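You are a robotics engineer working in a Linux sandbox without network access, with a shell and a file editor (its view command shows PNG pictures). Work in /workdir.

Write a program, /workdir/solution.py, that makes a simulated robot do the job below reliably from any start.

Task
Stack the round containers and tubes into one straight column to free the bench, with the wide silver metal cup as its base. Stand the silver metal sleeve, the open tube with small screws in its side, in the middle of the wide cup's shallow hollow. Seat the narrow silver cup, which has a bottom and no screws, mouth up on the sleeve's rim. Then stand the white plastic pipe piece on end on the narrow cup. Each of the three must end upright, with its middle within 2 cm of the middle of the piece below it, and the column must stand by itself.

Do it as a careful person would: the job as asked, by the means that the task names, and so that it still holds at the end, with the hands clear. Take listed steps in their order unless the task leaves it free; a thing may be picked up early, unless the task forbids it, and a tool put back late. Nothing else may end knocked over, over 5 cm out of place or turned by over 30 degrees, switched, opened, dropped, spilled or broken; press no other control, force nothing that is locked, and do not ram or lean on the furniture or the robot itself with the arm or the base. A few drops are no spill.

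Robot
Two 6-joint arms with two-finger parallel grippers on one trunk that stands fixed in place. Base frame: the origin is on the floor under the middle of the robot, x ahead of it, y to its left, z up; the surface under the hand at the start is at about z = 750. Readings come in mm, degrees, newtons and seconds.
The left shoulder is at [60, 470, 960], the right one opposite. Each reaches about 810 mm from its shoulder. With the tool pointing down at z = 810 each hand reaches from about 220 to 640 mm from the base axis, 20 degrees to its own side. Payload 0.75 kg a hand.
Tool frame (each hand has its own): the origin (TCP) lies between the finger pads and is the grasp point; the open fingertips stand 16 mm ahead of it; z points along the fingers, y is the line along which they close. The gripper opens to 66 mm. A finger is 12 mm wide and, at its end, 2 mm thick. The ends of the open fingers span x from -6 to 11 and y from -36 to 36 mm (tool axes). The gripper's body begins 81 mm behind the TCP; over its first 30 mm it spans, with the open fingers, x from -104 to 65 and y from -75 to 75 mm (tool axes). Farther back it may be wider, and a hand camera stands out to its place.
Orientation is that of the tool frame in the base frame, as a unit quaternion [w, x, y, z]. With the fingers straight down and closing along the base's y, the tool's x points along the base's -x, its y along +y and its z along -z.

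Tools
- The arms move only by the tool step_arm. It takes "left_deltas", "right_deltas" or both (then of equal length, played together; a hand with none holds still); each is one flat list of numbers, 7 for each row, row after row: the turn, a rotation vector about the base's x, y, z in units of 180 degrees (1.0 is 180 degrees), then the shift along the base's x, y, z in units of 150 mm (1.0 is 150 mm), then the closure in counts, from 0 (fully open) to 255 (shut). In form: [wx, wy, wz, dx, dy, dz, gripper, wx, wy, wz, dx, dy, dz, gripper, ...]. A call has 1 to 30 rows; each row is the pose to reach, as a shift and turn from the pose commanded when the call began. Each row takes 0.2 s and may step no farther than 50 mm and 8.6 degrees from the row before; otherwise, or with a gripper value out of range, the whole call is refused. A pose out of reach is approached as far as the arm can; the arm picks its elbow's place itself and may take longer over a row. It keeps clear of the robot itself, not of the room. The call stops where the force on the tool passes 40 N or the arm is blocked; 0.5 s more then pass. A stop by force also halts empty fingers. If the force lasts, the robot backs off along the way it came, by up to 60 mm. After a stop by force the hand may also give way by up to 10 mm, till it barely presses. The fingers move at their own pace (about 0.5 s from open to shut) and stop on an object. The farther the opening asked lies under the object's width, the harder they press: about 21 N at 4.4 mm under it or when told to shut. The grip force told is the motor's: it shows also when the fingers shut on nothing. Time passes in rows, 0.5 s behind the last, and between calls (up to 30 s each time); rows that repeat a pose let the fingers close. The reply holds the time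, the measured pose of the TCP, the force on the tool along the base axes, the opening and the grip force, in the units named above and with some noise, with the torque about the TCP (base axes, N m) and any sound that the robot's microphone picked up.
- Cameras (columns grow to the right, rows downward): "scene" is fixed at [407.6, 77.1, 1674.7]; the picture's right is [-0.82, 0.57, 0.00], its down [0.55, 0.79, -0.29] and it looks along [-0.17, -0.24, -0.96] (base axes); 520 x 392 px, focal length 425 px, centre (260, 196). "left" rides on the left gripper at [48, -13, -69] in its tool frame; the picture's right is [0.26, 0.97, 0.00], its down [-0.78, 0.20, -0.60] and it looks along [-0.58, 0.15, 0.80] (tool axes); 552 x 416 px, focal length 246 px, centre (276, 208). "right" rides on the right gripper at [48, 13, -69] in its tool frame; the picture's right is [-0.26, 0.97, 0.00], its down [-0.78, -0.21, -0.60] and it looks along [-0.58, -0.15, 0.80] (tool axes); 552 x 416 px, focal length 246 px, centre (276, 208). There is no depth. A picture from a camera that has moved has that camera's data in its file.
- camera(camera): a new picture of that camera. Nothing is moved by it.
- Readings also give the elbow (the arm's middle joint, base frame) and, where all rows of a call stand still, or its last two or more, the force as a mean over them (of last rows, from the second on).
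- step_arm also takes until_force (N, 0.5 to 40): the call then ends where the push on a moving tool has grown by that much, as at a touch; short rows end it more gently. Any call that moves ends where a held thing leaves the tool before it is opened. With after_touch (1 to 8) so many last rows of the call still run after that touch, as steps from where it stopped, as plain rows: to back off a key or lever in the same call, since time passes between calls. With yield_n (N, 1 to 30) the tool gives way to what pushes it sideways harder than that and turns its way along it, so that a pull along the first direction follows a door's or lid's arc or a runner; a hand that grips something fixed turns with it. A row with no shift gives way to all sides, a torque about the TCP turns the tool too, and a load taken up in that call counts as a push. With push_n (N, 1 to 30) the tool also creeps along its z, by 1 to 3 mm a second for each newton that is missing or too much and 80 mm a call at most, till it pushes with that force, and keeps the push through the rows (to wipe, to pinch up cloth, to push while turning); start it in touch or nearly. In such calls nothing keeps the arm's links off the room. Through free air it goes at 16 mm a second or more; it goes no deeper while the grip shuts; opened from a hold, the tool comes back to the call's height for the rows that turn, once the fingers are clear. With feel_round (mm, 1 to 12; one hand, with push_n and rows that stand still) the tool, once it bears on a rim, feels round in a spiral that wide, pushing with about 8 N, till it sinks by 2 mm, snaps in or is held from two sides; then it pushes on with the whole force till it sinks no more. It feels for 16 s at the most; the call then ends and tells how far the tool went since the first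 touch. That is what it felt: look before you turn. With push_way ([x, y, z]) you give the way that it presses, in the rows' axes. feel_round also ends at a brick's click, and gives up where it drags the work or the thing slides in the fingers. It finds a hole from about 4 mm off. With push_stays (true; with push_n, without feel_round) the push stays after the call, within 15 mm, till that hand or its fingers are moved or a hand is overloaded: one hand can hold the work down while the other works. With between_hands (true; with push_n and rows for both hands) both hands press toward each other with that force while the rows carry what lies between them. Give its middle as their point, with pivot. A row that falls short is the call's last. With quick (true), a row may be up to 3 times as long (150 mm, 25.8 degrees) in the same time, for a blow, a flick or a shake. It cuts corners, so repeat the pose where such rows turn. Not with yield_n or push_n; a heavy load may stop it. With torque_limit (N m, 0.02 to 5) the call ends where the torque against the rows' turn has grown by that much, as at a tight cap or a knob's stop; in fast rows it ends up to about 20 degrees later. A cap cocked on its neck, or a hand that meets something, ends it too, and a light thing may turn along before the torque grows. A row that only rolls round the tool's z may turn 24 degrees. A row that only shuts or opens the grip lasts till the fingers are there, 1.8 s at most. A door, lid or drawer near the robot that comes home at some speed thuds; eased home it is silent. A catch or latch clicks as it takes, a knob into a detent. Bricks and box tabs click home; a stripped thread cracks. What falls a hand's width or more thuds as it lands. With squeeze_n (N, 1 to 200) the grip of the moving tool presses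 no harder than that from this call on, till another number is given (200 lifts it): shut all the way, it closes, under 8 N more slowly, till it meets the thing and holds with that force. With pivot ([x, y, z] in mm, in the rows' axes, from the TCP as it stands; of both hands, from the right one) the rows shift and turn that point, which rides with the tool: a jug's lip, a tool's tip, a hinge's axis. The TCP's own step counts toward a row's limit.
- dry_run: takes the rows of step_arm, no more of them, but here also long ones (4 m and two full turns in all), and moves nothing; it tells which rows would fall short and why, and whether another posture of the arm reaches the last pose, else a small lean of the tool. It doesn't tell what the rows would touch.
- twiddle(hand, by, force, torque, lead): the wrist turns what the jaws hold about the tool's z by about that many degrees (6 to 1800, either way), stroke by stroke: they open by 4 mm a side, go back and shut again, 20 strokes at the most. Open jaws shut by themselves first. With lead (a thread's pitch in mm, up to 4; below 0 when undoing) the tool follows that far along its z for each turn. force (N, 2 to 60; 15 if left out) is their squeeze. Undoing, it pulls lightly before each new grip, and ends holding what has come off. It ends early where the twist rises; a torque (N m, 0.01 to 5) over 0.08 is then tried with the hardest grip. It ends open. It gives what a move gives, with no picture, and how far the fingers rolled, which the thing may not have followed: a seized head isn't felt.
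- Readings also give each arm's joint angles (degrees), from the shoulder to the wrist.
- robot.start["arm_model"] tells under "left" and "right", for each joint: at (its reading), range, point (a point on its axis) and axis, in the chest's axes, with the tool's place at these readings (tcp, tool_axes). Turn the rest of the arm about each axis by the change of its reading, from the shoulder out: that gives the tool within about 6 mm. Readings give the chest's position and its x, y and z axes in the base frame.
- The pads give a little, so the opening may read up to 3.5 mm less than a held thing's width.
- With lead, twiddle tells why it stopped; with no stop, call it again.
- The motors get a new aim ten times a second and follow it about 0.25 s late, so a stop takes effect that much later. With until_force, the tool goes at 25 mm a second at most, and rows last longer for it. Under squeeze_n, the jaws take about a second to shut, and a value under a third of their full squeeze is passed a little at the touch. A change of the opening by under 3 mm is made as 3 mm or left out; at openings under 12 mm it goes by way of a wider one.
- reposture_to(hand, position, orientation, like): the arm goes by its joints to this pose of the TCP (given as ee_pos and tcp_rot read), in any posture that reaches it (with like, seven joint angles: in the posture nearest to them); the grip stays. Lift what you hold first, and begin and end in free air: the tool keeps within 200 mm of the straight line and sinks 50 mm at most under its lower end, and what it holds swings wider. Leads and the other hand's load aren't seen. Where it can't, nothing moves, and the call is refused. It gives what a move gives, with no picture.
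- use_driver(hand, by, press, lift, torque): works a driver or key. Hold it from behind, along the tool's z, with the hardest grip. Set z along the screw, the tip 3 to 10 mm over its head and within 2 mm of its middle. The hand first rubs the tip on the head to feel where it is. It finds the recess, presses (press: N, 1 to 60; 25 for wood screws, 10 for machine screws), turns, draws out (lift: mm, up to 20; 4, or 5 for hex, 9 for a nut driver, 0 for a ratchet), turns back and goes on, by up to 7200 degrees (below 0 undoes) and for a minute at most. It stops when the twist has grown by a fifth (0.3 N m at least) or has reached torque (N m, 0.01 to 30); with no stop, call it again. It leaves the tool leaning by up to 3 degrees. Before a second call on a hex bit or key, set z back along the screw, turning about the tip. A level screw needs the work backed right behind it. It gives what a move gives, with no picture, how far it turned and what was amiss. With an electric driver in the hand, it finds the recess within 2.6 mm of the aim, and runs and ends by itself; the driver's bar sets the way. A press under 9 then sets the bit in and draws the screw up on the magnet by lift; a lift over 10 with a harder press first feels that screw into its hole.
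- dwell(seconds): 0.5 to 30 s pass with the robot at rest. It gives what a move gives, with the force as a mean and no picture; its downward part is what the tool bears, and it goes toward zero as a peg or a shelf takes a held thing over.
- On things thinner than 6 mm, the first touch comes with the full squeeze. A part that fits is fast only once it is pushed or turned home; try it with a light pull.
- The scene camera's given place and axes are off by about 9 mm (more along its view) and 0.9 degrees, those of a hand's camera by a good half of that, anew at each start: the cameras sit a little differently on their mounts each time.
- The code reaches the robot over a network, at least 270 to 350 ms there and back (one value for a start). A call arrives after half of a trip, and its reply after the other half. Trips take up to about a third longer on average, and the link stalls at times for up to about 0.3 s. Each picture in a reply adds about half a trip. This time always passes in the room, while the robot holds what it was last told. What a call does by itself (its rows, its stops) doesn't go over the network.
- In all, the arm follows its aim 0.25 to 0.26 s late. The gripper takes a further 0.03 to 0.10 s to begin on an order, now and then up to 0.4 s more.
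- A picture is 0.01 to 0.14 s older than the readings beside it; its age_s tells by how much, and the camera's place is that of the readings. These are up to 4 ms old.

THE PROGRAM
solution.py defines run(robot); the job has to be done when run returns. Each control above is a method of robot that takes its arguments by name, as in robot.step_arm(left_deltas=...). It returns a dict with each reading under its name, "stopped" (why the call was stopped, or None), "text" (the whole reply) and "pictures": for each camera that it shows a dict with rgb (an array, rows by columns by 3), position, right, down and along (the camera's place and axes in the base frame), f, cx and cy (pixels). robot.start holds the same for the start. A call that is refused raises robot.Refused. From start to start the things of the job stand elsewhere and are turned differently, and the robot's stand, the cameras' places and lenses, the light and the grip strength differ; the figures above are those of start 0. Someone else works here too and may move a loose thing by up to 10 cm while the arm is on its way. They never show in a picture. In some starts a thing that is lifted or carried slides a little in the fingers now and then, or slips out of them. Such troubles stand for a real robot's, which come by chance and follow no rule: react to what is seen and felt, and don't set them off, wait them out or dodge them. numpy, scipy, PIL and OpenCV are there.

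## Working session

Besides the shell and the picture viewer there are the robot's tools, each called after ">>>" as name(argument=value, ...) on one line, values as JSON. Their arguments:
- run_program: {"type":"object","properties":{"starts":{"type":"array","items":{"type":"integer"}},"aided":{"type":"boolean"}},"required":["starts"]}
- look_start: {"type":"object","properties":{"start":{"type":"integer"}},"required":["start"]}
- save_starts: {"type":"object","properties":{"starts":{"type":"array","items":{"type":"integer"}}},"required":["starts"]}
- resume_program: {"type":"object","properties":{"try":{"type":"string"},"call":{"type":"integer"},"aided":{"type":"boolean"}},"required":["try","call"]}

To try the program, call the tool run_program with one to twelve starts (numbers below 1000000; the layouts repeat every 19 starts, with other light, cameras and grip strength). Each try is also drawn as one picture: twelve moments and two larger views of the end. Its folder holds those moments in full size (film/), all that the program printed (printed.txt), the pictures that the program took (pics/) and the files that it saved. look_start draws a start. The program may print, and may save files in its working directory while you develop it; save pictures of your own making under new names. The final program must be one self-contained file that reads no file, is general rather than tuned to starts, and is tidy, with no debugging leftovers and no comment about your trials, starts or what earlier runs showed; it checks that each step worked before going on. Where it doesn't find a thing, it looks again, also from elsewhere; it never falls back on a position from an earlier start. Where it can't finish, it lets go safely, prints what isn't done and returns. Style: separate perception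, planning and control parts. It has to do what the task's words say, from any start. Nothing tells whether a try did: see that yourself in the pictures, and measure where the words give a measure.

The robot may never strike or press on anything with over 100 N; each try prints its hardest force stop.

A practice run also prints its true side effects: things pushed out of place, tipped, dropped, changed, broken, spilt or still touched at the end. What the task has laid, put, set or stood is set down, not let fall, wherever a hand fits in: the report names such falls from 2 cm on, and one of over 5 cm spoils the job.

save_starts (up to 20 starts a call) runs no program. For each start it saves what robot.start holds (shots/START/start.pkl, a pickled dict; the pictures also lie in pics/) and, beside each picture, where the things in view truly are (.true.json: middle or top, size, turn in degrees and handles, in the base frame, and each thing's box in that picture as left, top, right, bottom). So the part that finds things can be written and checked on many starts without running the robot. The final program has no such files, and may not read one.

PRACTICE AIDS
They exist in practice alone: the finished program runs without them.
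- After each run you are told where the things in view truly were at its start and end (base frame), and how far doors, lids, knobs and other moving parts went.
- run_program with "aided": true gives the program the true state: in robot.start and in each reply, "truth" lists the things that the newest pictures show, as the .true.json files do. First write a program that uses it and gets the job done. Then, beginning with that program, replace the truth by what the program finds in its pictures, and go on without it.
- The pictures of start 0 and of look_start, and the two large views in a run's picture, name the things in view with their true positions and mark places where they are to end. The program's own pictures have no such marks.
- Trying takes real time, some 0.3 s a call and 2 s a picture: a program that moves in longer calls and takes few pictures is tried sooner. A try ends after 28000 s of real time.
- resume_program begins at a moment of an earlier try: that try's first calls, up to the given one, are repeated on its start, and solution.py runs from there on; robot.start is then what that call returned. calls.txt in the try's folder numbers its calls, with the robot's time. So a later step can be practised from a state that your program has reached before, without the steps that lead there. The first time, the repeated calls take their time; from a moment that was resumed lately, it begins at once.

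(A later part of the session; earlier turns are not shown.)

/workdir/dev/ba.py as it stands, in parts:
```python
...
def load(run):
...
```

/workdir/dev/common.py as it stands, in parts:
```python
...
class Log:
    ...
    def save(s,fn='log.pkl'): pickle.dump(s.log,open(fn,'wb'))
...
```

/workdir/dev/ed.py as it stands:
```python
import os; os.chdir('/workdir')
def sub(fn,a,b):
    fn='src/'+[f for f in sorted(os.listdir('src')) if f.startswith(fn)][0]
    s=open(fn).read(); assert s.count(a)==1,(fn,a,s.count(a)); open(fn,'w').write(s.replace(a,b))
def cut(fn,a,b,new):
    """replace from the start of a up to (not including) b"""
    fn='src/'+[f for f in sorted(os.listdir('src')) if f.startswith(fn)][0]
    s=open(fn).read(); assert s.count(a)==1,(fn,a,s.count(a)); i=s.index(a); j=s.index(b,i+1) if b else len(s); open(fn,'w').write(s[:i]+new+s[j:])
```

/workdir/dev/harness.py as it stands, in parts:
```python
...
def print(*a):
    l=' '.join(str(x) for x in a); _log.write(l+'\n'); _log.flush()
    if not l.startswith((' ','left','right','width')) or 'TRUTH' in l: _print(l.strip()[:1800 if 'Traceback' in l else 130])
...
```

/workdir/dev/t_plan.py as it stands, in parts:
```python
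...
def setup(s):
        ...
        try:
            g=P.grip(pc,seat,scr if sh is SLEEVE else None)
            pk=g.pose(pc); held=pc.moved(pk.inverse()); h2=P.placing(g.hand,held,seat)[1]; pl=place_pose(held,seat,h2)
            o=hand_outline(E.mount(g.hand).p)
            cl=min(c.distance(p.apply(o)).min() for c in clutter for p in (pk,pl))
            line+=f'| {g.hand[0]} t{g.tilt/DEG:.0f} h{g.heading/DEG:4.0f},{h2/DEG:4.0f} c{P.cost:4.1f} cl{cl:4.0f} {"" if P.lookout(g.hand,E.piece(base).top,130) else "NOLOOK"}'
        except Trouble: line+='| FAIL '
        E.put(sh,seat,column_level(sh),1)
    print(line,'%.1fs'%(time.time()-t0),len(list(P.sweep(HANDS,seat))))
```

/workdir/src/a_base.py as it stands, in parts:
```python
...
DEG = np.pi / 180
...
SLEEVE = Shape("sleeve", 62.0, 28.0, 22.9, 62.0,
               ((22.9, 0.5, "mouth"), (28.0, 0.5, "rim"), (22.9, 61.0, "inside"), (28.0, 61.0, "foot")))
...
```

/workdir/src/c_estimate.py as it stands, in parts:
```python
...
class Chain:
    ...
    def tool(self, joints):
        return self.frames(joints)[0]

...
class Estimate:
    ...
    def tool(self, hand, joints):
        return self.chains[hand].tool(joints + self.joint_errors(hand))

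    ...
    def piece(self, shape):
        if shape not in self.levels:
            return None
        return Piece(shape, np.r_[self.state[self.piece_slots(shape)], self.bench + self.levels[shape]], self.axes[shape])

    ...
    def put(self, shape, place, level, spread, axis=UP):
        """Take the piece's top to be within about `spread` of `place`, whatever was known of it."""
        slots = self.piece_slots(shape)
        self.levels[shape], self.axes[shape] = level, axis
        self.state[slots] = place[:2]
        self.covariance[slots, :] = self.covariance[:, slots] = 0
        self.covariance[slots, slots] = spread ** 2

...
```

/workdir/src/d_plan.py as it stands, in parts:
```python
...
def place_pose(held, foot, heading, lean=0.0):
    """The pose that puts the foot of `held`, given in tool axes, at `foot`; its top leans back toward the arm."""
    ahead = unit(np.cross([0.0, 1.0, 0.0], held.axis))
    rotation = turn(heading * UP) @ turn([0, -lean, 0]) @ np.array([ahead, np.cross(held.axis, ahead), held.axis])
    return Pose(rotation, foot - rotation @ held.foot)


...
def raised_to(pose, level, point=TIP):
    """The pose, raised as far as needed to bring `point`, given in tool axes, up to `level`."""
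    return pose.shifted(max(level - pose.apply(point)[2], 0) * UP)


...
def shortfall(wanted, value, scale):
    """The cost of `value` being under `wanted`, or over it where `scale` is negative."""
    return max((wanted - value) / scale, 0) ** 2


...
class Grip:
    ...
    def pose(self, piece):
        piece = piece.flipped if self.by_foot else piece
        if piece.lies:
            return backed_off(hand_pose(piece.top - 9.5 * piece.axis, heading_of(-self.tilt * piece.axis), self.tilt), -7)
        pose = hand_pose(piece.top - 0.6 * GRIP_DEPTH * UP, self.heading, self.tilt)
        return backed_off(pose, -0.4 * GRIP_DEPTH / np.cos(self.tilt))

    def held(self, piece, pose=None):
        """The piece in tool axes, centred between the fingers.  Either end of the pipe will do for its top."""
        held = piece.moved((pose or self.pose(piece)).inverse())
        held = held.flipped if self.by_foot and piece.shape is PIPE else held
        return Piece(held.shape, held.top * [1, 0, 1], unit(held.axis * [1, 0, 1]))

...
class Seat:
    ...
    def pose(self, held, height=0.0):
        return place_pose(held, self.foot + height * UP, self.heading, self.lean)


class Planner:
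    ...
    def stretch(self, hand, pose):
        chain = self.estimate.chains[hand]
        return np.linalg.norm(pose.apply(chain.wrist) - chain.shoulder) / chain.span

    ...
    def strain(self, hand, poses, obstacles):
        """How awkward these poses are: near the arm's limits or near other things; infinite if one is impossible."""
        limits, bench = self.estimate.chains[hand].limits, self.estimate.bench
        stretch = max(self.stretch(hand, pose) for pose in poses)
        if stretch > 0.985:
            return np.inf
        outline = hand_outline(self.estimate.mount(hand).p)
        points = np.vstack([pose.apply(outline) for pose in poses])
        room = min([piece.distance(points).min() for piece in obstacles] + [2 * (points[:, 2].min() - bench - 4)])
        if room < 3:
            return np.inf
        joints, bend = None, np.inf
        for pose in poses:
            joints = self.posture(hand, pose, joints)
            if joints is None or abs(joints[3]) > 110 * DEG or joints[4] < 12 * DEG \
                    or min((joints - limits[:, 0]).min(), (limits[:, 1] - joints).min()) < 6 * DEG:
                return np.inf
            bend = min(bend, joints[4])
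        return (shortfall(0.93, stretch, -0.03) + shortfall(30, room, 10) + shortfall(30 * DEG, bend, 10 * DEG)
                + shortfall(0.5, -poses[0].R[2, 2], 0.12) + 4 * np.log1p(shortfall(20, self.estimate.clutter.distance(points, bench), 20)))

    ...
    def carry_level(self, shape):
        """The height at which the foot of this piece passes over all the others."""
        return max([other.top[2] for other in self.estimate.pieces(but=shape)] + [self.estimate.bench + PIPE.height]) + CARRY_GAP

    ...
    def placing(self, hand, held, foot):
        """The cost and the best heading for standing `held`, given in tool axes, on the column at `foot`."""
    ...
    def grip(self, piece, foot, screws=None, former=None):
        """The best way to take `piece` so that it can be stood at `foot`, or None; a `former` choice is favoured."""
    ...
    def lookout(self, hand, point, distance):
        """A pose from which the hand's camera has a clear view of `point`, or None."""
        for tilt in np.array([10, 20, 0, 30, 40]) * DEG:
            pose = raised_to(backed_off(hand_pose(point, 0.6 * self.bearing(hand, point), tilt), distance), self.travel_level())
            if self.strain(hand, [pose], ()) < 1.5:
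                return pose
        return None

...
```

```bash
cd /workdir; grep -n -m3 -A1 STOPPED runs/018_start3/log.txt | cut -c1-600; grep -n -B16 -m1 STOPPED runs/018_start3/log.txt | cut -c1-220; cat > dev/calls.py <<'E'
import pickle,sys,numpy as np
np.set_printoptions(suppress=True,precision=1,linewidth=220)
L=pickle.load(open('/workdir/runs/'+sys.argv[1]+'/log.pkl','rb'))
for i in range(int(sys.argv[2]),int(sys.argv[3])+1):
    n,k,o=L[i-1]
    if n!='step_arm': print(i,n); continue
    h='left' if 'left_deltas' in k else 'right'; d=np.reshape(k[h+'_deltas'],(-1,7))
    print(i,h[0],len(d),'d',d[-1,3:6]*150,d[-1,:3]*180,'pos',np.array(o[h+'_ee_pos']),'F',np.array(o[h+'_wrist_force']),'w',o[h+'_grip_width'],'j',np.array(o[h+'_joint angles'])[[0,1,3,4,5,6]],(o['stopped'] or '')[:30])
E
python dev/calls.py 018_start3 45 75
```

```text
106:   [62] STOPPED stopped in row 3 (left hand): the force on the tool passed its limit at 40 N (the readings are from after the stop); the commanded pose is now the measured one
107-Looking again: the left arm was stopped: stopped in row 3 (left hand): the force on the tool passed its limit at 40 N (the readings are from after the stop); the commanded pose is now the measured one.
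--
120:   [66] STOPPED stopped in row 3 (left hand): the force on the tool passed its limit at 40 N (the readings are from after the stop); the commanded pose is now the measured one
121-Looking again: the left arm was stopped: stopped in row 3 (left hand): the force on the tool passed its limit at 40 N (the readings are from after the stop); the commanded pose is now the measured one.
--
134:   [70] STOPPED stopped in row 3 (left hand): the force on the tool passed its limit at 40 N (the readings are from after the stop); the commanded pose is now the measured one
135-Looking again: the left arm was stopped: stopped in row 3 (left hand): the force on the tool passed its limit at 40 N (the readings are from after the stop); the commanded pose is now the measured one.
90-   [55] settle l err [ 0.21 -0.63  0.16] lead [ 1.  1. -1.  1. -1. -1.]
91-   [56] fit narrow cup d=67 slack 4.0 top [398.46 207.93 800.04] shift [ 0.26  0.24 -0.56] axis [-0.26  0.1  57.3 ] m0.78 b0.70 seen0.85
92-      absorb narrow cup True [ 0.26  0.24 -0.56] [-0.1  -0.26] chi2 2.2 -> [397.37 208.02 800.5 ]
93-width 61.3 held [ 0.51  0.   -4.4 ] [-0.34 -0.   -0.94]
94-   [59] fit narrow cup d=66 slack 1.5 top [393.85 208.34 824.57] shift [-0.15  0.28 -0.26] axis [ 0.44 -0.31 57.29] m0.77 b0.72 seen0.81
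95-   [59] fit narrow cup d=66 slack 1.5 top [393.85 208.34 824.57] shift [-0.15  0.28 -0.26] axis [ 0.44 -0.31 57.29] m0.77 b0.72 seen0.81
96-   [59] fit narrow cup d=66 slack 1.5 top [393.8  208.53 824.4 ] shift [-0.14  0.33  0.39] axis [ 0.29  0.69 57.29] m0.47 b0.53 seen0.82
97-   [59] fit narrow cup d=67 slack 1.5 top [394.29 207.37 824.61] shift [-0.04  0.14 -0.28] axis [ 1.09 -1.63 57.26] m0.39 b0.53 seen0.85
98-   [59] fit narrow cup d=69 slack 1.5 top [395.15 205.47 824.65] shift [ 0.21 -0.24 -0.28] axis [ 2.3  -3.98 57.11] m0.20 b0.42 seen0.85
99-   [61] fit narrow cup d=66 slack 1.5 top [372.22 -80.99 941.87] shift [-0.04  0.   -0.02] axis [-0.65 -0.63 57.29] m0.72 b0.71 seen0.81
100-   [61] fit narrow cup d=66 slack 1.5 top [372.22 -80.99 941.87] shift [-0.04  0.   -0.02] axis [-0.65 -0.63 57.29] m0.72 b0.71 seen0.81
101-   [61] fit narrow cup d=65 slack 1.5 top [371.51 -80.27 941.93] shift [-0.11  0.13  0.13] axis [-1.59  0.33 57.27] m0.65 b0.50 seen0.81
102-   [61] fit narrow cup d=67 slack 1.5 top [372.65 -81.68 941.82] shift [-0.25 -0.08 -0.14] axis [-0.09 -1.59 57.27] m0.46 b0.51 seen0.81
103-   [61] fit narrow cup d=64 slack 1.5 top [370.45 -79.04 941.97] shift [0.01 0.24 0.25] axis [-2.8   1.99 57.19] m0.36 b0.44 seen0.81
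104-   [61] fit sleeve d=169 slack 4.0 top [424.27 -23.85 845.22] shift [ 0.21  0.45 -1.28] axis [-0.28  0.11 57.29] m0.94 b0.88 seen0.86
105-      absorb sleeve True [ 0.21  0.45 -1.28] [-0.11 -0.28] chi2 0.8 -> [423.82 -24.05 846.59]
106:   [62] STOPPED stopped in row 3 (left hand): the force on the tool passed its limit at 40 N (the readings are from after the stop); the commanded pose is now the measured one
45 l 13 d [-13.9 268.7 -39.6] [  1.4   0.7 -35.9] pos [374.6 261.  955.8] F [ 2.1 -1.6  7.4] w 66.1 j [ 27.1  -1.7 114.6  15.2  53.7 -49. ] 
46 camera
47 l 7 d [  7.2 -24.2 -80.2] [-0.1 -0.1  2.1] pos [385.1 237.  872.9] F [ 3.5 -2.4  7.5] w 66.1 j [ 30.1   9.5 118.4  18.4  37.9 -49.4] 
48 camera
49 l 5 d [  5.5 -12.2 -21.4] [-0.1 -0.6 -0.1] pos [386.1 228.5 847.5] F [-8.3  5.   3. ] w 66.1 j [ 31.3  13.6 118.4  19.3  33.9 -50. ] 
50 camera
51 l 4 d [  2.3  -8.2 -22.2] [-0.1  0.  -0. ] pos [387.3 220.5 825.7] F [-11.5   7.8   4.5] w 66.1 j [ 32.3  17.4 118.1  20.8  30.5 -50.9] 
52 camera
53 l 2 d [ 0.7 -0.7 -2.3] [-0.1 -0.1 -0. ] pos [388.  219.8 823.9] F [-8.9  6.7  4.3] w 66.1 j [ 32.3  17.7 118.   21.   30.1 -51.2] 
54 l 6 d [  1.7  -6.  -15.9] [-0.1  0.1 -0.1] pos [389.3 214.6 807.9] F [-9.5  6.5  6.2] w 66.1 j [ 32.9  20.5 117.5  22.3  27.9 -52.1] 
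55 l 5 d [  2.   -5.1 -11.9] [-0.2 -0.1 -0.1] pos [391.4 209.  796.1] F [-11.6   8.2   5.1] w 66.1 j [ 33.3  22.9 116.7  24.   26.4 -53.4] 
56 camera
57 l 3 d [0. 0. 0.] [0. 0. 0.] pos [392.4 207.5 796.4] F [-9.1  6.4  3.2] w 61.3 j [ 33.3  23.  116.5  24.4  26.2 -54.1] 
58 l 6 d [ 2.3 -1.  42.1] [-0.8 -1.3  0.2] pos [389.3 209.8 820. ] F [ -0.9   0.3 -13.2] w 61.3 j [ 33.4  19.4 116.   20.6  31.  -50.1] 
59 camera
60 l 25 d [ -24.6 -287.5  111. ] [-1.  -0.2 26.3] pos [373.9 -80.6 940.3] F [-16.2  35.4  -7.4] w 61.3 j [63.1 51.  34.4 -9.3 76.1 23.1] 
61 camera
62 l 11 d [52.5 58.2 -3.7] [-2.2 -0.3 -1. ] pos [376.7 -77.  941.7] F [-15.8  33.   -8. ] w 61.3 j [62.7 50.2 35.6 -9.1 75.6 22.6] stopped in row 3 (left hand): 
63 camera
64 l 2 d [ -7.9  -4.8 -19. ] [ 0.6  1.6 -0.3] pos [369.2 -81.7 922.3] F [-15.3  31.   -6.2] w 61.3 j [63.3 52.  35.4 -8.3 75.4 23.2] 
65 camera
66 l 11 d [58.6 59.4 18.5] [-3.2 -2.3 -0.5] pos [371.3 -79.8 923. ] F [-15.4  29.2  -7.2] w 61.3 j [62.9 51.4 36.4 -8.  74.8 22.9] stopped in row 3 (left hand): 
67 camera
68 l 3 d [-2.1 -1.7 33.9] [-2.5 -1.8  0.1] pos [369.4 -81.4 927.5] F [ -1.6   3.7 -11.4] w 61.3 j [63.3 51.5 35.6 -8.6 75.4 23.3] 
69 camera
70 l 11 d [ 56.9  59.6 -22.1] [-0.3 -0.3 -0.6] pos [370.9 -79.1 930.8] F [-15.6  31.   -8.7] w 61.3 j [63.1 50.3 37.3 -8.6 74.4 23.1] stopped in row 3 (left hand): 
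71 camera
72 l 2 d [-2.3 -2.9 25.8] [-2.2 -0.9 -0.5] pos [368.5 -82.8 936.5] F [-6.1 12.2 -9.4] w 61.3 j [63.4 50.4 36.1 -8.4 74.8 23.1] 
73 camera
74 l 11 d [ 59.   61.1 -30.9] [ 0.8 -0.2 -0.1] pos [371.2 -77.7 924.8] F [-13.1  26.4  -8.4] w 61.3 j [62.9 49.6 39.7 -8.3 72.5 22.9] stopped in row 3 (left hand): 
75 camera
```

```bash
cd /workdir; cat > dev/t_force.py <<'E'
import pickle,glob,sys,numpy as np
np.set_printoptions(suppress=True,precision=0,linewidth=220)
edges=[0,25,30,35,40,45,50,55,60,70,80,100,130,180]
print(edges)
for f in sorted(glob.glob('/workdir/runs/0'+sys.argv[1]+'*/log.pkl')):
    L=pickle.load(open(f,'rb')); D={'left':[],'right':[]}
    for n,k,o in L:
        if n!='step_arm': continue
        h='left' if 'left_deltas' in k else 'right'
        D[h].append((o[h+'_joint angles'][3],np.linalg.norm(o[h+'_wrist_force']),bool(o['stopped'] and 'force' in o['stopped'])))
    for h,d in D.items():
        d=np.array(d,float).reshape(-1,3); s=''
        for a,b in zip(edges,edges[1:]):
            m=(d[:,0]>=a)&(d[:,0]<b); s+=('%4.0f%s'%(d[m,1].max(),'!' if d[m,2].any() else ' ') if m.any() else '   . ')
        print(f.split('/')[-2].ljust(12),h[0],s)
E
python dev/t_force.py '1[6-8]'; python - <<'E'
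exec(open('/workdir/dev/t_plan.py').read().split("if __name__")[0])
E,c,s=setup(0); ch=E.chains['left']; P=Planner(E)
for j3 in (10,20,30,35,40,45,50,55,60,70):
    j=ch.home.copy(); j[2]=j3*DEG; print(j3,round(P.stretch('left',ch.tool(j)),3),end='; ')
E
```

```text
[0, 25, 30, 35, 40, 45, 50, 55, 60, 70, 80, 100, 130, 180]
017_start0   l   31   33   34   34    .    4   29   30   30   26   23   14    . 
017_start0   r    .    .    .    .    .    .    .    .    .    .   21   15   15 
017_start1   l    .    .    .    .   32   28   31   33   26   24   23   15    . 
017_start1   r    .    .    .    .    .    .    .   25   23   23    .   15    . 
017_start2   l    .   30   33   32   31   32   29   28   28   26   23   13    . 
017_start2   r    .    .    .    .   36   36    .   31   26    .    .   16   12 
017_start9   l    .    .    .    .    .   30   31   26   23    .    .   14    . 
017_start9   r    .    .    .    .   35   34   33   31   28   25   24   19    . 
018_start0   l    .    .    .    .    .    .   30    .   26    .    9   17    . 
018_start0   r    .    .    .    .    .    .    .   24    9   23   21   19   13 
018_start3   l    .    .   40   39!  35!   .    .   24    .    .    .   18    . 
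018_start3   r    .    .    .    .    .    .    .    .   30   10    .   15    . 
018_start4   l    .    .    .    .    .   27    .    .   23   25   21   14    . 
018_start4   r    .    .    .    .    .    .    .    .    .   21   20   12    . 
018_start5   l    .    .    .    .    .   29   33   29   27   23   23   11    . 
018_start5   r    .    .    .    .    .    .    .   23   22    .   20   18    . 
018_start6   l    .    .    .    7   31   30   31   30   29   21    .   13    . 
018_start6   r    .    .    .    .    .    .    .   30   29   25   13   16    . 
018_start7   l    .    .   37!  37!  28   37   30   31   23   26   24   18    . 
018_start7   r    .    .    .    .    .    .    .    .   21   17   20   16    . 
10 1.0; 20 0.997; 30 0.987; 35 0.979; 40 0.969; 45 0.957; 50 0.943; 55 0.928; 60 0.911; 70 0.871; 
```

```bash
cd /workdir; export OMP_NUM_THREADS=1 OPENBLAS_NUM_THREADS=1; python - <<'E'
exec(open('/workdir/dev/ed.py').read())
sub('d','''shortfall(0.93, stretch, -0.03)''','''shortfall(0.89, stretch, -0.025)''')
s=open('dev/t_plan.py').read()
i=s.index("        try:\n            g=P.grip"); j=s.index("        E.put(sh,seat")
s=s[:i]+'''        g=P.grip(pc,seat,scr if sh is SLEEVE else None)
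        if g:
            pk=g.pose(pc); held=g.held(pc); h2=P.placing(g.hand,held,seat)[1]; pl=place_pose(held,seat,h2)
            line+=f'| {g.hand[0]} t{g.tilt/DEG:2.0f} h{g.heading/DEG:4.0f},{h2/DEG:4.0f} c{P.cost:4.1f} s{P.stretch(g.hand,pk):.2f},{P.stretch(g.hand,raised_to(pl,P.carry_level(sh),held.foot)):.3f} {"" if P.lookout(g.hand,E.piece(base).top,130) else "NOLOOK"}'
        else: line+='| FAIL '
'''+s[j:]
open('dev/t_plan.py','w').write(s)
E
python dev/t_plan.py; grep -n -m14 -B3 -A3 "Looking again" runs/018_start6/log.txt | cut -c1-200 | head -70
```

```text
 0 W[314. -79.] | r t10 h   8,  47 c 0.5 s0.51,0.752 | l t25 h  -6, -55 c 1.3 s0.64,0.890 | l t30 h -42, -55 c 1.6 s0.83,0.900  0.8s 17
 1 W[401. -62.] | r t15 h  60,  40 c 1.0 s0.56,0.827 | l t30 h -69, -57 c 2.2 s0.72,0.902 | r t30 h  65,  30 c 2.1 s0.90,0.797  0.8s 17
 2 W[471.  69.] | r t40 h  79,  53 c 5.5 s0.51,0.919 | l t15 h -29, -44 c 0.3 s0.67,0.898 | l t25 h -38, -34 c 0.8 s0.70,0.882  1.0s 17
 3 W[422. -20.] | r t20 h  88,  41 c 1.4 s0.54,0.870 | l t25 h -78, -54 c 1.7 s0.60,0.895 | l t30 h -17, -44 c 2.2 s0.66,0.907  0.9s 17
 4 W[289. -33.] | r t10 h  34,  52 c 0.5 s0.55,0.795 | l t15 h -34, -56 c 0.4 s0.64,0.866 | l t20 h -40, -56 c 0.5 s0.81,0.879  0.4s 17
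 5 W[ 327. -122.] | r t15 h  34,  42 c 0.2 s0.65,0.680 | l t35 h -20, -66 c 2.8 s0.79,0.903 | r t10 h  37,  42 c 0.8 s0.89,0.768  0.8s 17
 6 W[480. -50.] | r t20 h  28,  45 c 0.3 s0.71,0.895 | l t40 h-104, -51 c 8.6 s0.88,0.907 | r t30 h  58,  25 c 1.9 s0.90,0.891  1.1s 17
 7 W[336. -51.] | r t10 h  38,  47 c 0.5 s0.60,0.808 | l t20 h -52, -52 c 0.7 s0.73,0.895 | l t25 h -11, -62 c 1.6 s0.56,0.904  0.6s 17
 8 W[249. -40.] | l t25 h -69, -60 c 1.4 s0.89,0.788 | l t15 h -34, -60 c 0.4 s0.69,0.852 | l t15 h -40, -60 c 0.4 s0.83,0.895  0.7s 17
 9 W[497. -16.] | r t30 h  77,  46 c 2.2 s0.65,0.895 | l t35 h  -9, -48 c 3.3 s0.55,0.910 | r t35 h  22,  36 c 3.7 s0.73,0.910  1.5s 17
10 W[454.  35.] | r t35 h  -7,  42 c 2.6 s0.44,0.888 | l t20 h -24, -38 c 0.8 s0.58,0.890 | l t25 h -51, -48 c 0.9 s0.83,0.899  0.9s 17
11 W[490. -73.] | r t20 h  20,  33 c 0.3 s0.69,0.883 | r t30 h  57,  33 c 1.5 s0.89,0.831 | r t25 h  19,  43 c 1.0 s0.67,0.897  0.6s 17
12 W[336. -17.] | r t15 h  75,  49 c 1.2 s0.61,0.824 | l t20 h -47, -50 c 0.6 s0.89,0.848 | l t20 h -61, -50 c 0.6 s0.67,0.890  0.7s 17
13 W[ 382. -120.] | r t10 h  36,  37 c 0.5 s0.50,0.767 | r t30 h  36,  27 c 3.2 s0.90,0.666 | r t20 h  19,  37 c 1.2 s0.84,0.764  1.0s 17
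14 W[340. -55.] | r t15 h  60,  46 c 1.0 s0.77,0.777 | l t20 h -30, -62 c 1.0 s0.66,0.902 | l t25 h -36, -62 c 1.5 s0.75,0.912  0.7s 17
15 W[447. -95.] | r t10 h  48,  34 c 0.5 s0.52,0.867 | l t45 h -74, -56 c 6.0 s0.75,0.909 | r t20 h  53,  34 c 0.4 s0.86,0.858  0.8s 17
16 W[456. -99.] | r t15 h  50,  33 c 0.3 s0.62,0.844 | l t45 h -90, -55 c 8.8 s0.60,0.923 | l t50 h  -8, -35 c11.9 s0.42,0.946  1.1s 17
17 W[447. -27.] | r t20 h   4,  39 c 1.3 s0.71,0.887 | l t30 h-103, -52 c 4.1 s0.86,0.899 | l t40 h -15, -32 c 3.9 s0.56,0.894  1.3s 17
18 W[300. -28.] | r t15 h  44,  51 c 0.4 s0.59,0.781 | l t15 h -17, -54 c 0.8 s0.52,0.866 | l t20 h -41, -54 c 0.5 s0.65,0.879  0.6s 17
91-   [57] fit narrow cup d=82 slack 12.0 top [493.47  62.29 799.5 ] shift [ 0.01  0.41 -0.37] axis [ 0.24  0.53 57.29] m0.36 b0.66 seen0.89
92-   [60] identify narrow cup d=157 [492.58  61.88 800.19] [0.01 0.01 1.  ] m1.00 b0.72 seen1.00 ('off', array([ 8.42, -4.33, -1.81]))
93-      absorb narrow cup True [ 0.   -0.    0.32] [-0.45  0.36] chi2 1.4 -> [492.44  61.97 799.88]
94:Looking again: the narrow cup is not where it was.
95-   [62] identify pipe piece d=219 [469.24  51.96 830.45] [-0.02 -0.02  1.  ] m0.94 b0.48 seen0.81 ('off', array([ 73.92, -25.29,   5.96]))
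96-      absorb pipe piece False [ 63.5  -18.63   3.11] [ 0.56 -0.96] chi2 1565.9 -> [404.54  74.79 822.88]
97-      absorb pipe piece True [0.05 0.01 7.58] [ 1.15 -1.04] chi2 17.4 -> [468.91  52.49 823.63]
98-   [62] fit sleeve d=223 slack 4.0 top [485.98 -56.93 840.54] shift [-1.26 -1.74 -6.09] axis [ 1.38 -0.21 57.28] m1.01 b0.87 seen1.00
99-      absorb sleeve True [-1.22 -1.77 -6.08] [0.2  1.38] chi2 17.3 -> [487.42 -55.99 847.38]
100:Looking again: a piece is not where it was.
101-   [63] identify narrow cup d=781 [502.73  65.34 800.81] [-0.01 -0.01  1.  ] m0.77 b0.64 seen0.71 ('off', array([18.95, -0.48, -1.19]))
102-   [65] identify pipe piece d=218 [469.51  51.23 830.63] [-0.01 -0.01  1.  ] m0.93 b0.54 seen0.75 ('off', array([ 74.06, -26.4 ,   6.14]))
103-      absorb pipe piece True [-3.64 -1.5   6.27] [ 0.56 -0.83] chi2 19.3 -> [472.54  51.5  824.89]
--
117-   [75] identify pipe piece d=145 [405.01  72.9  822.69] [-0.    0.02  1.  ] m0.63 b0.60 seen1.00 ('off', array([ 9.08, -5.89, -1.8 ]))
118-      absorb narrow cup True [ 0.   -0.   -1.21] [-0.38 -0.43] chi2 2.1 -> [492.21  60.49 801.4 ]
119-      absorb pipe piece True [-0.01  0.21 -1.4 ] [-1.16 -0.1 ] chi2 5.7 -> [404.55  73.23 824.03]
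120:Looking again: the narrow cup is not where it was.
121-   [77] identify pipe piece d=218 [469.82  51.95 832.77] [-0.02 -0.01  1.  ] m0.93 b0.51 seen0.75 ('off', array([ 74.65, -25.57,   8.28]))
122-      absorb pipe piece False [ 68.37 -19.5    6.46] [ 0.05 -0.62] chi2 2379.1 -> [404.55  73.23 824.03]
123-      absorb pipe piece False [ 0.04 -0.04  8.74] [ 0.74 -1.26] chi2 28.6 -> [469.82  51.95 824.03]
124-   [77] fit sleeve d=222 slack 4.1 top [488.74 -56.54 847.65] shift [ 1.8  -1.85  0.63] axis [ 0.34  0.06 57.29] m1.00 b0.88 seen1.00
125-      absorb sleeve True [ 1.8  -1.84  0.62] [-0.06  0.34] chi2 3.8 -> [487.09 -54.9  847.28]
126:Looking again: a piece is not where it was.
127-   [78] identify pipe piece d=787 [412.53  77.67 813.99] [-0.02 -0.01  1.  ] m0.92 b0.88 seen1.00 ('off', array([ 17.36,  -0.05, -10.5 ]))
128-   [78] identify narrow cup d=792 [502.04  66.41 790.16] [-0.   -0.01  1.  ] m0.62 b0.61 seen1.00 ('off', array([ 18.17,   0.72, -11.84]))
129-   [80] identify pipe piece d=216 [470.71  53.45 830.42] [ 0. -0.  1.] m0.84 b0.49 seen0.71 ('off', array([ 74.53, -24.38,   5.93]))
--
144-   [88] fit narrow cup: none
145-   [91] identify narrow cup d=209 [491.32  63.51 800.29] [-0.01 -0.    1.  ] m0.95 b0.65 seen1.00 ('off', array([ 7.48, -2.48, -1.71]))
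146-      absorb narrow cup True [ 0.   -0.   -0.93] [ 0.02 -0.34] chi2 0.9 -> [490.8   63.19 801.16]
147:Looking again: the narrow cup is not where it was.
148-   [92] identify pipe piece d=784 [412.93  77.39 816.39] [-0.02 -0.01  1.  ] m0.82 b0.88 seen1.00 ('off', array([17.85, -0.3 , -8.1 ]))
149-   [94] identify narrow cup d=256 [489.93  62.06 800.1 ] [0.01 0.01 1.  ] m0.82 b0.62 seen0.75 ('off', array([ 5.79, -4.15, -1.9 ]))
150-      absorb narrow cup True [-0.87 -1.13 -1.06] [-0.46  0.3 ] chi2 2.5 -> [490.96  62.83 801.17]
--
177-   [112] fit narrow cup d=82 slack 12.0 top [489.59  63.48 801.96] shift [-0.38  0.67  0.08] axis [ 0.05  0.28 57.3 ] m0.42 b0.65 seen0.90
178-   [115] identify narrow cup d=157 [489.07  62.85 802.21] [0. 0. 1.] m0.99 b0.72 seen1.00 ('off', array([ 5.99, -3.25,  0.21]))
179-      absorb narrow cup True [-0.   -0.    0.32] [-0.21  0.17] chi2 0.4 -> [489.01  62.79 801.91]
180:Looking again: the narrow cup is not where it was.
181-   [117] identify pipe piece d=216 [468.13  52.87 833.44] [-0.02 -0.01  1.  ] m0.88 b0.44 seen0.78 ('off', array([ 72.99, -24.8 ,   8.95]))
182-      absorb pipe piece False [ 64.57 -22.25   4.11] [ 0.18 -1.11] chi2 2228.1 -> [401.72  75.6  824.91]
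183-      absorb pipe piece True [ 0.05 -0.03  8.55] [ 0.5  -1.31] chi2 22.6 -> [468.61  55.33 825.25]
184-   [117] fit sleeve d=219 slack 4.0 top [483.69 -54.73 843.97] shift [-2.35 -1.11 -4.28] axis [ 0.5  -0.24 57.29] m1.01 b0.85 seen1.00
185-      absorb sleeve True [-2.34 -1.12 -4.28] [0.24 0.5 ] chi2 11.6 -> [486.05 -53.59 848.24]
186:Looking again: a piece is not where it was.
187-   [118] identify narrow cup d=782 [501.92  65.48 800.44] [-0.01 -0.02  1.  ] m0.81 b0.58 seen0.71 ('off', array([19.19, -0.13, -1.56]))
188-   [120] identify narrow cup d=309 [488.69  61.06 800.31] [-0.    0.01  1.  ] m0.77 b0.64 seen1.00 ('off', array([ 5.75, -5.08, -1.69]))
189-      absorb narrow cup True [-13.23  -4.42  -1.93] [-0.29 -0.12] chi2 1.6 -> [488.34  61.24 802.2 ]
--
204-      absorb pipe piece True [ 0.03 -0.03  7.83] [ 0.91 -1.32] chi2 23.5 -> [469.56  55.21 825.13]
205-   [125] fit sleeve d=219 slack 4.0 top [486.4  -53.65 843.12] shift [ 0.05  0.09 -5.01] axis [ 0.75 -0.29 57.29] m1.00 b0.86 seen1.00
206-      absorb sleeve True [ 0.06  0.07 -5.  ] [0.29 0.75] chi2 11.3 -> [486.19 -53.58 848.26]
207:Looking again: a piece is not where it was.
208-   [126] identify narrow cup d=782 [501.92  65.46 800.64] [-0.01 -0.01  1.  ] m0.74 b0.61 seen0.71 ('off', array([19.2 , -0.17, -1.35]))
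209-   [128] identify narrow cup d=260 [489.13  62.7  798.84] [0.01 0.01 1.  ] m0.85 b0.65 seen0.68 ('off', array([ 6.  , -3.64, -3.15]))
210-      absorb narrow cup True [-12.79  -2.76  -3.42] [-0.75  0.3 ] chi2 6.3 -> [487.44  62.27 802.2 ]
--
241-   [150] TRUTH moved narrow metal cup [483.0, 66.0, 776.0] [479.0, 68.0, 776.0] tilt 0
242-   [152] identify narrow cup d=158 [484.01  64.88 802.58] [0. 0. 1.] m1.00 b0.70 seen1.00 ('off', array([ 4.94, -3.21,  0.58]))
243-      absorb narrow cup True [-0.   -0.    0.29] [-0.2   0.15] chi2 0.3 -> [483.94  64.85 802.32]
244:Looking again: the narrow cup is not where it was.
245-   [154] identify pipe piece d=215 [464.46  55.37 832.15] [ 0. -0.  1.] m0.82 b0.45 seen0.71 ('off', array([ 68.4 , -22.58,   7.65]))
246-      absorb pipe piece False [ 60.11 -18.38   1.84] [-0.21  0.25] chi2 2001.9 -> [402.11  75.67 825.32]
247-      absorb pipe piece True [ 0.03 -0.02  6.83] [0.06 0.09] chi2 11.9 -> [465.86  57.16 825.47]
248-   [154] fit sleeve d=218 slack 4.0 top [483.47 -54.6  844.81] shift [-2.4  -1.6  -3.66] axis [ 0.53  0.05 57.29] m1.00 b0.85 seen1.00
249-      absorb sleeve True [-2.38 -1.61 -3.66] [-0.05  0.53] chi2 9.4 -> [485.73 -52.83 848.58]
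250:Looking again: a piece is not where it was.
251-   [155] identify narrow cup d=784 [497.89  67.56 798.96] [ 0.01 -0.04  1.  ] m0.93 b0.60 seen0.68 ('off', array([18.53,  0.69, -3.01]))
252-   [157] identify narrow cup d=309 [485.06  63.61 801.46] [0.   0.01 1.  ] m0.81 b0.64 seen1.00 ('off', array([ 6.05, -4.6 , -0.54]))
```

```bash
cd /workdir; python - <<'E'
from PIL import Image
import numpy as np
d='runs/018_start6/'
ims=[np.array(Image.open(d+f'ov_{n:03d}.jpg')) for n in (57,60,62,75)]
Image.fromarray(np.vstack([np.hstack(ims[:2]),np.hstack(ims[2:])])).resize((1656,1248),Image.LANCZOS).save('dev/m.png')
E
sed -n 76,92p runs/018_start6/log.txt | cut -c1-200
```

```text
   [47] identify narrow cup d=150 [498.09  64.2  801.87] [0.01 0.03 1.  ] m0.97 b0.73 seen1.00 ('off', array([13.85, -2.54, -0.12]))
      absorb narrow cup True [3.86 3.74 1.98] [-1.65  0.51] chi2 25.0 -> [494.21  61.16 799.92]
left 35.0 -113.27682543035965 False 6.50020017626318 None 2.449347787757471
   [48] settle l err [ 0.82 -0.03  1.4 ] lead [ 1.  1.  1.  1. -1. -1.]
   [49] fit narrow cup d=129 slack 4.0 top [494.87  62.65 800.65] shift [0.66 1.5  0.74] axis [ 0.43  0.71 57.29] m1.00 b0.70 seen1.00
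      absorb narrow cup True [0.66 1.5  0.74] [-0.71  0.44] chi2 5.2 -> [493.72  61.62 799.96]
   [50] settle l err [ 1.21 -2.08 -1.29] lead [ 1.  1. -1.  1. -1. -1.]
   [51] settle l err [-0.67 -1.   -0.21] lead [-1. -1.  1.  1. -1. -1.]
   [52] fit narrow cup d=108 slack 4.0 top [494.23  62.3  800.06] shift [0.51 0.68 0.1 ] axis [ 0.54  0.67 57.29] m0.98 b0.66 seen1.00
      absorb narrow cup True [0.51 0.68 0.1 ] [-0.67  0.54] chi2 4.5 -> [493.45  61.89 799.87]
   [52] settle l err [-1.16  1.03  1.82] lead [-1. -1.  1.  1. -1. -1.]
   [53] settle l err [ 0.82 -1.69  0.96] lead [ 1.  1. -1. -1.  1.  1.]
   [54] settle l err [-0.4  -0.55 -1.86] lead [-1.  -1.   1.   0.8 -1.  -1. ]
   [56] settle l err [-1.19  0.2  -1.93] lead [ 1.  1. -1.  1. -1.  1.]
   [57] fit narrow cup d=82 slack 4.0 top [493.46  62.29 799.5 ] shift [ 0.01  0.4  -0.37] axis [ 0.24  0.52 57.29] m0.37 b0.66 seen0.89
   [57] fit narrow cup d=82 slack 12.0 top [493.47  62.29 799.5 ] shift [ 0.01  0.41 -0.37] axis [ 0.24  0.53 57.29] m0.36 b0.66 seen0.89
   [60] identify narrow cup d=157 [492.58  61.88 800.19] [0.01 0.01 1.  ] m1.00 b0.72 seen1.00 ('off', array([ 8.42, -4.33, -1.81]))
```

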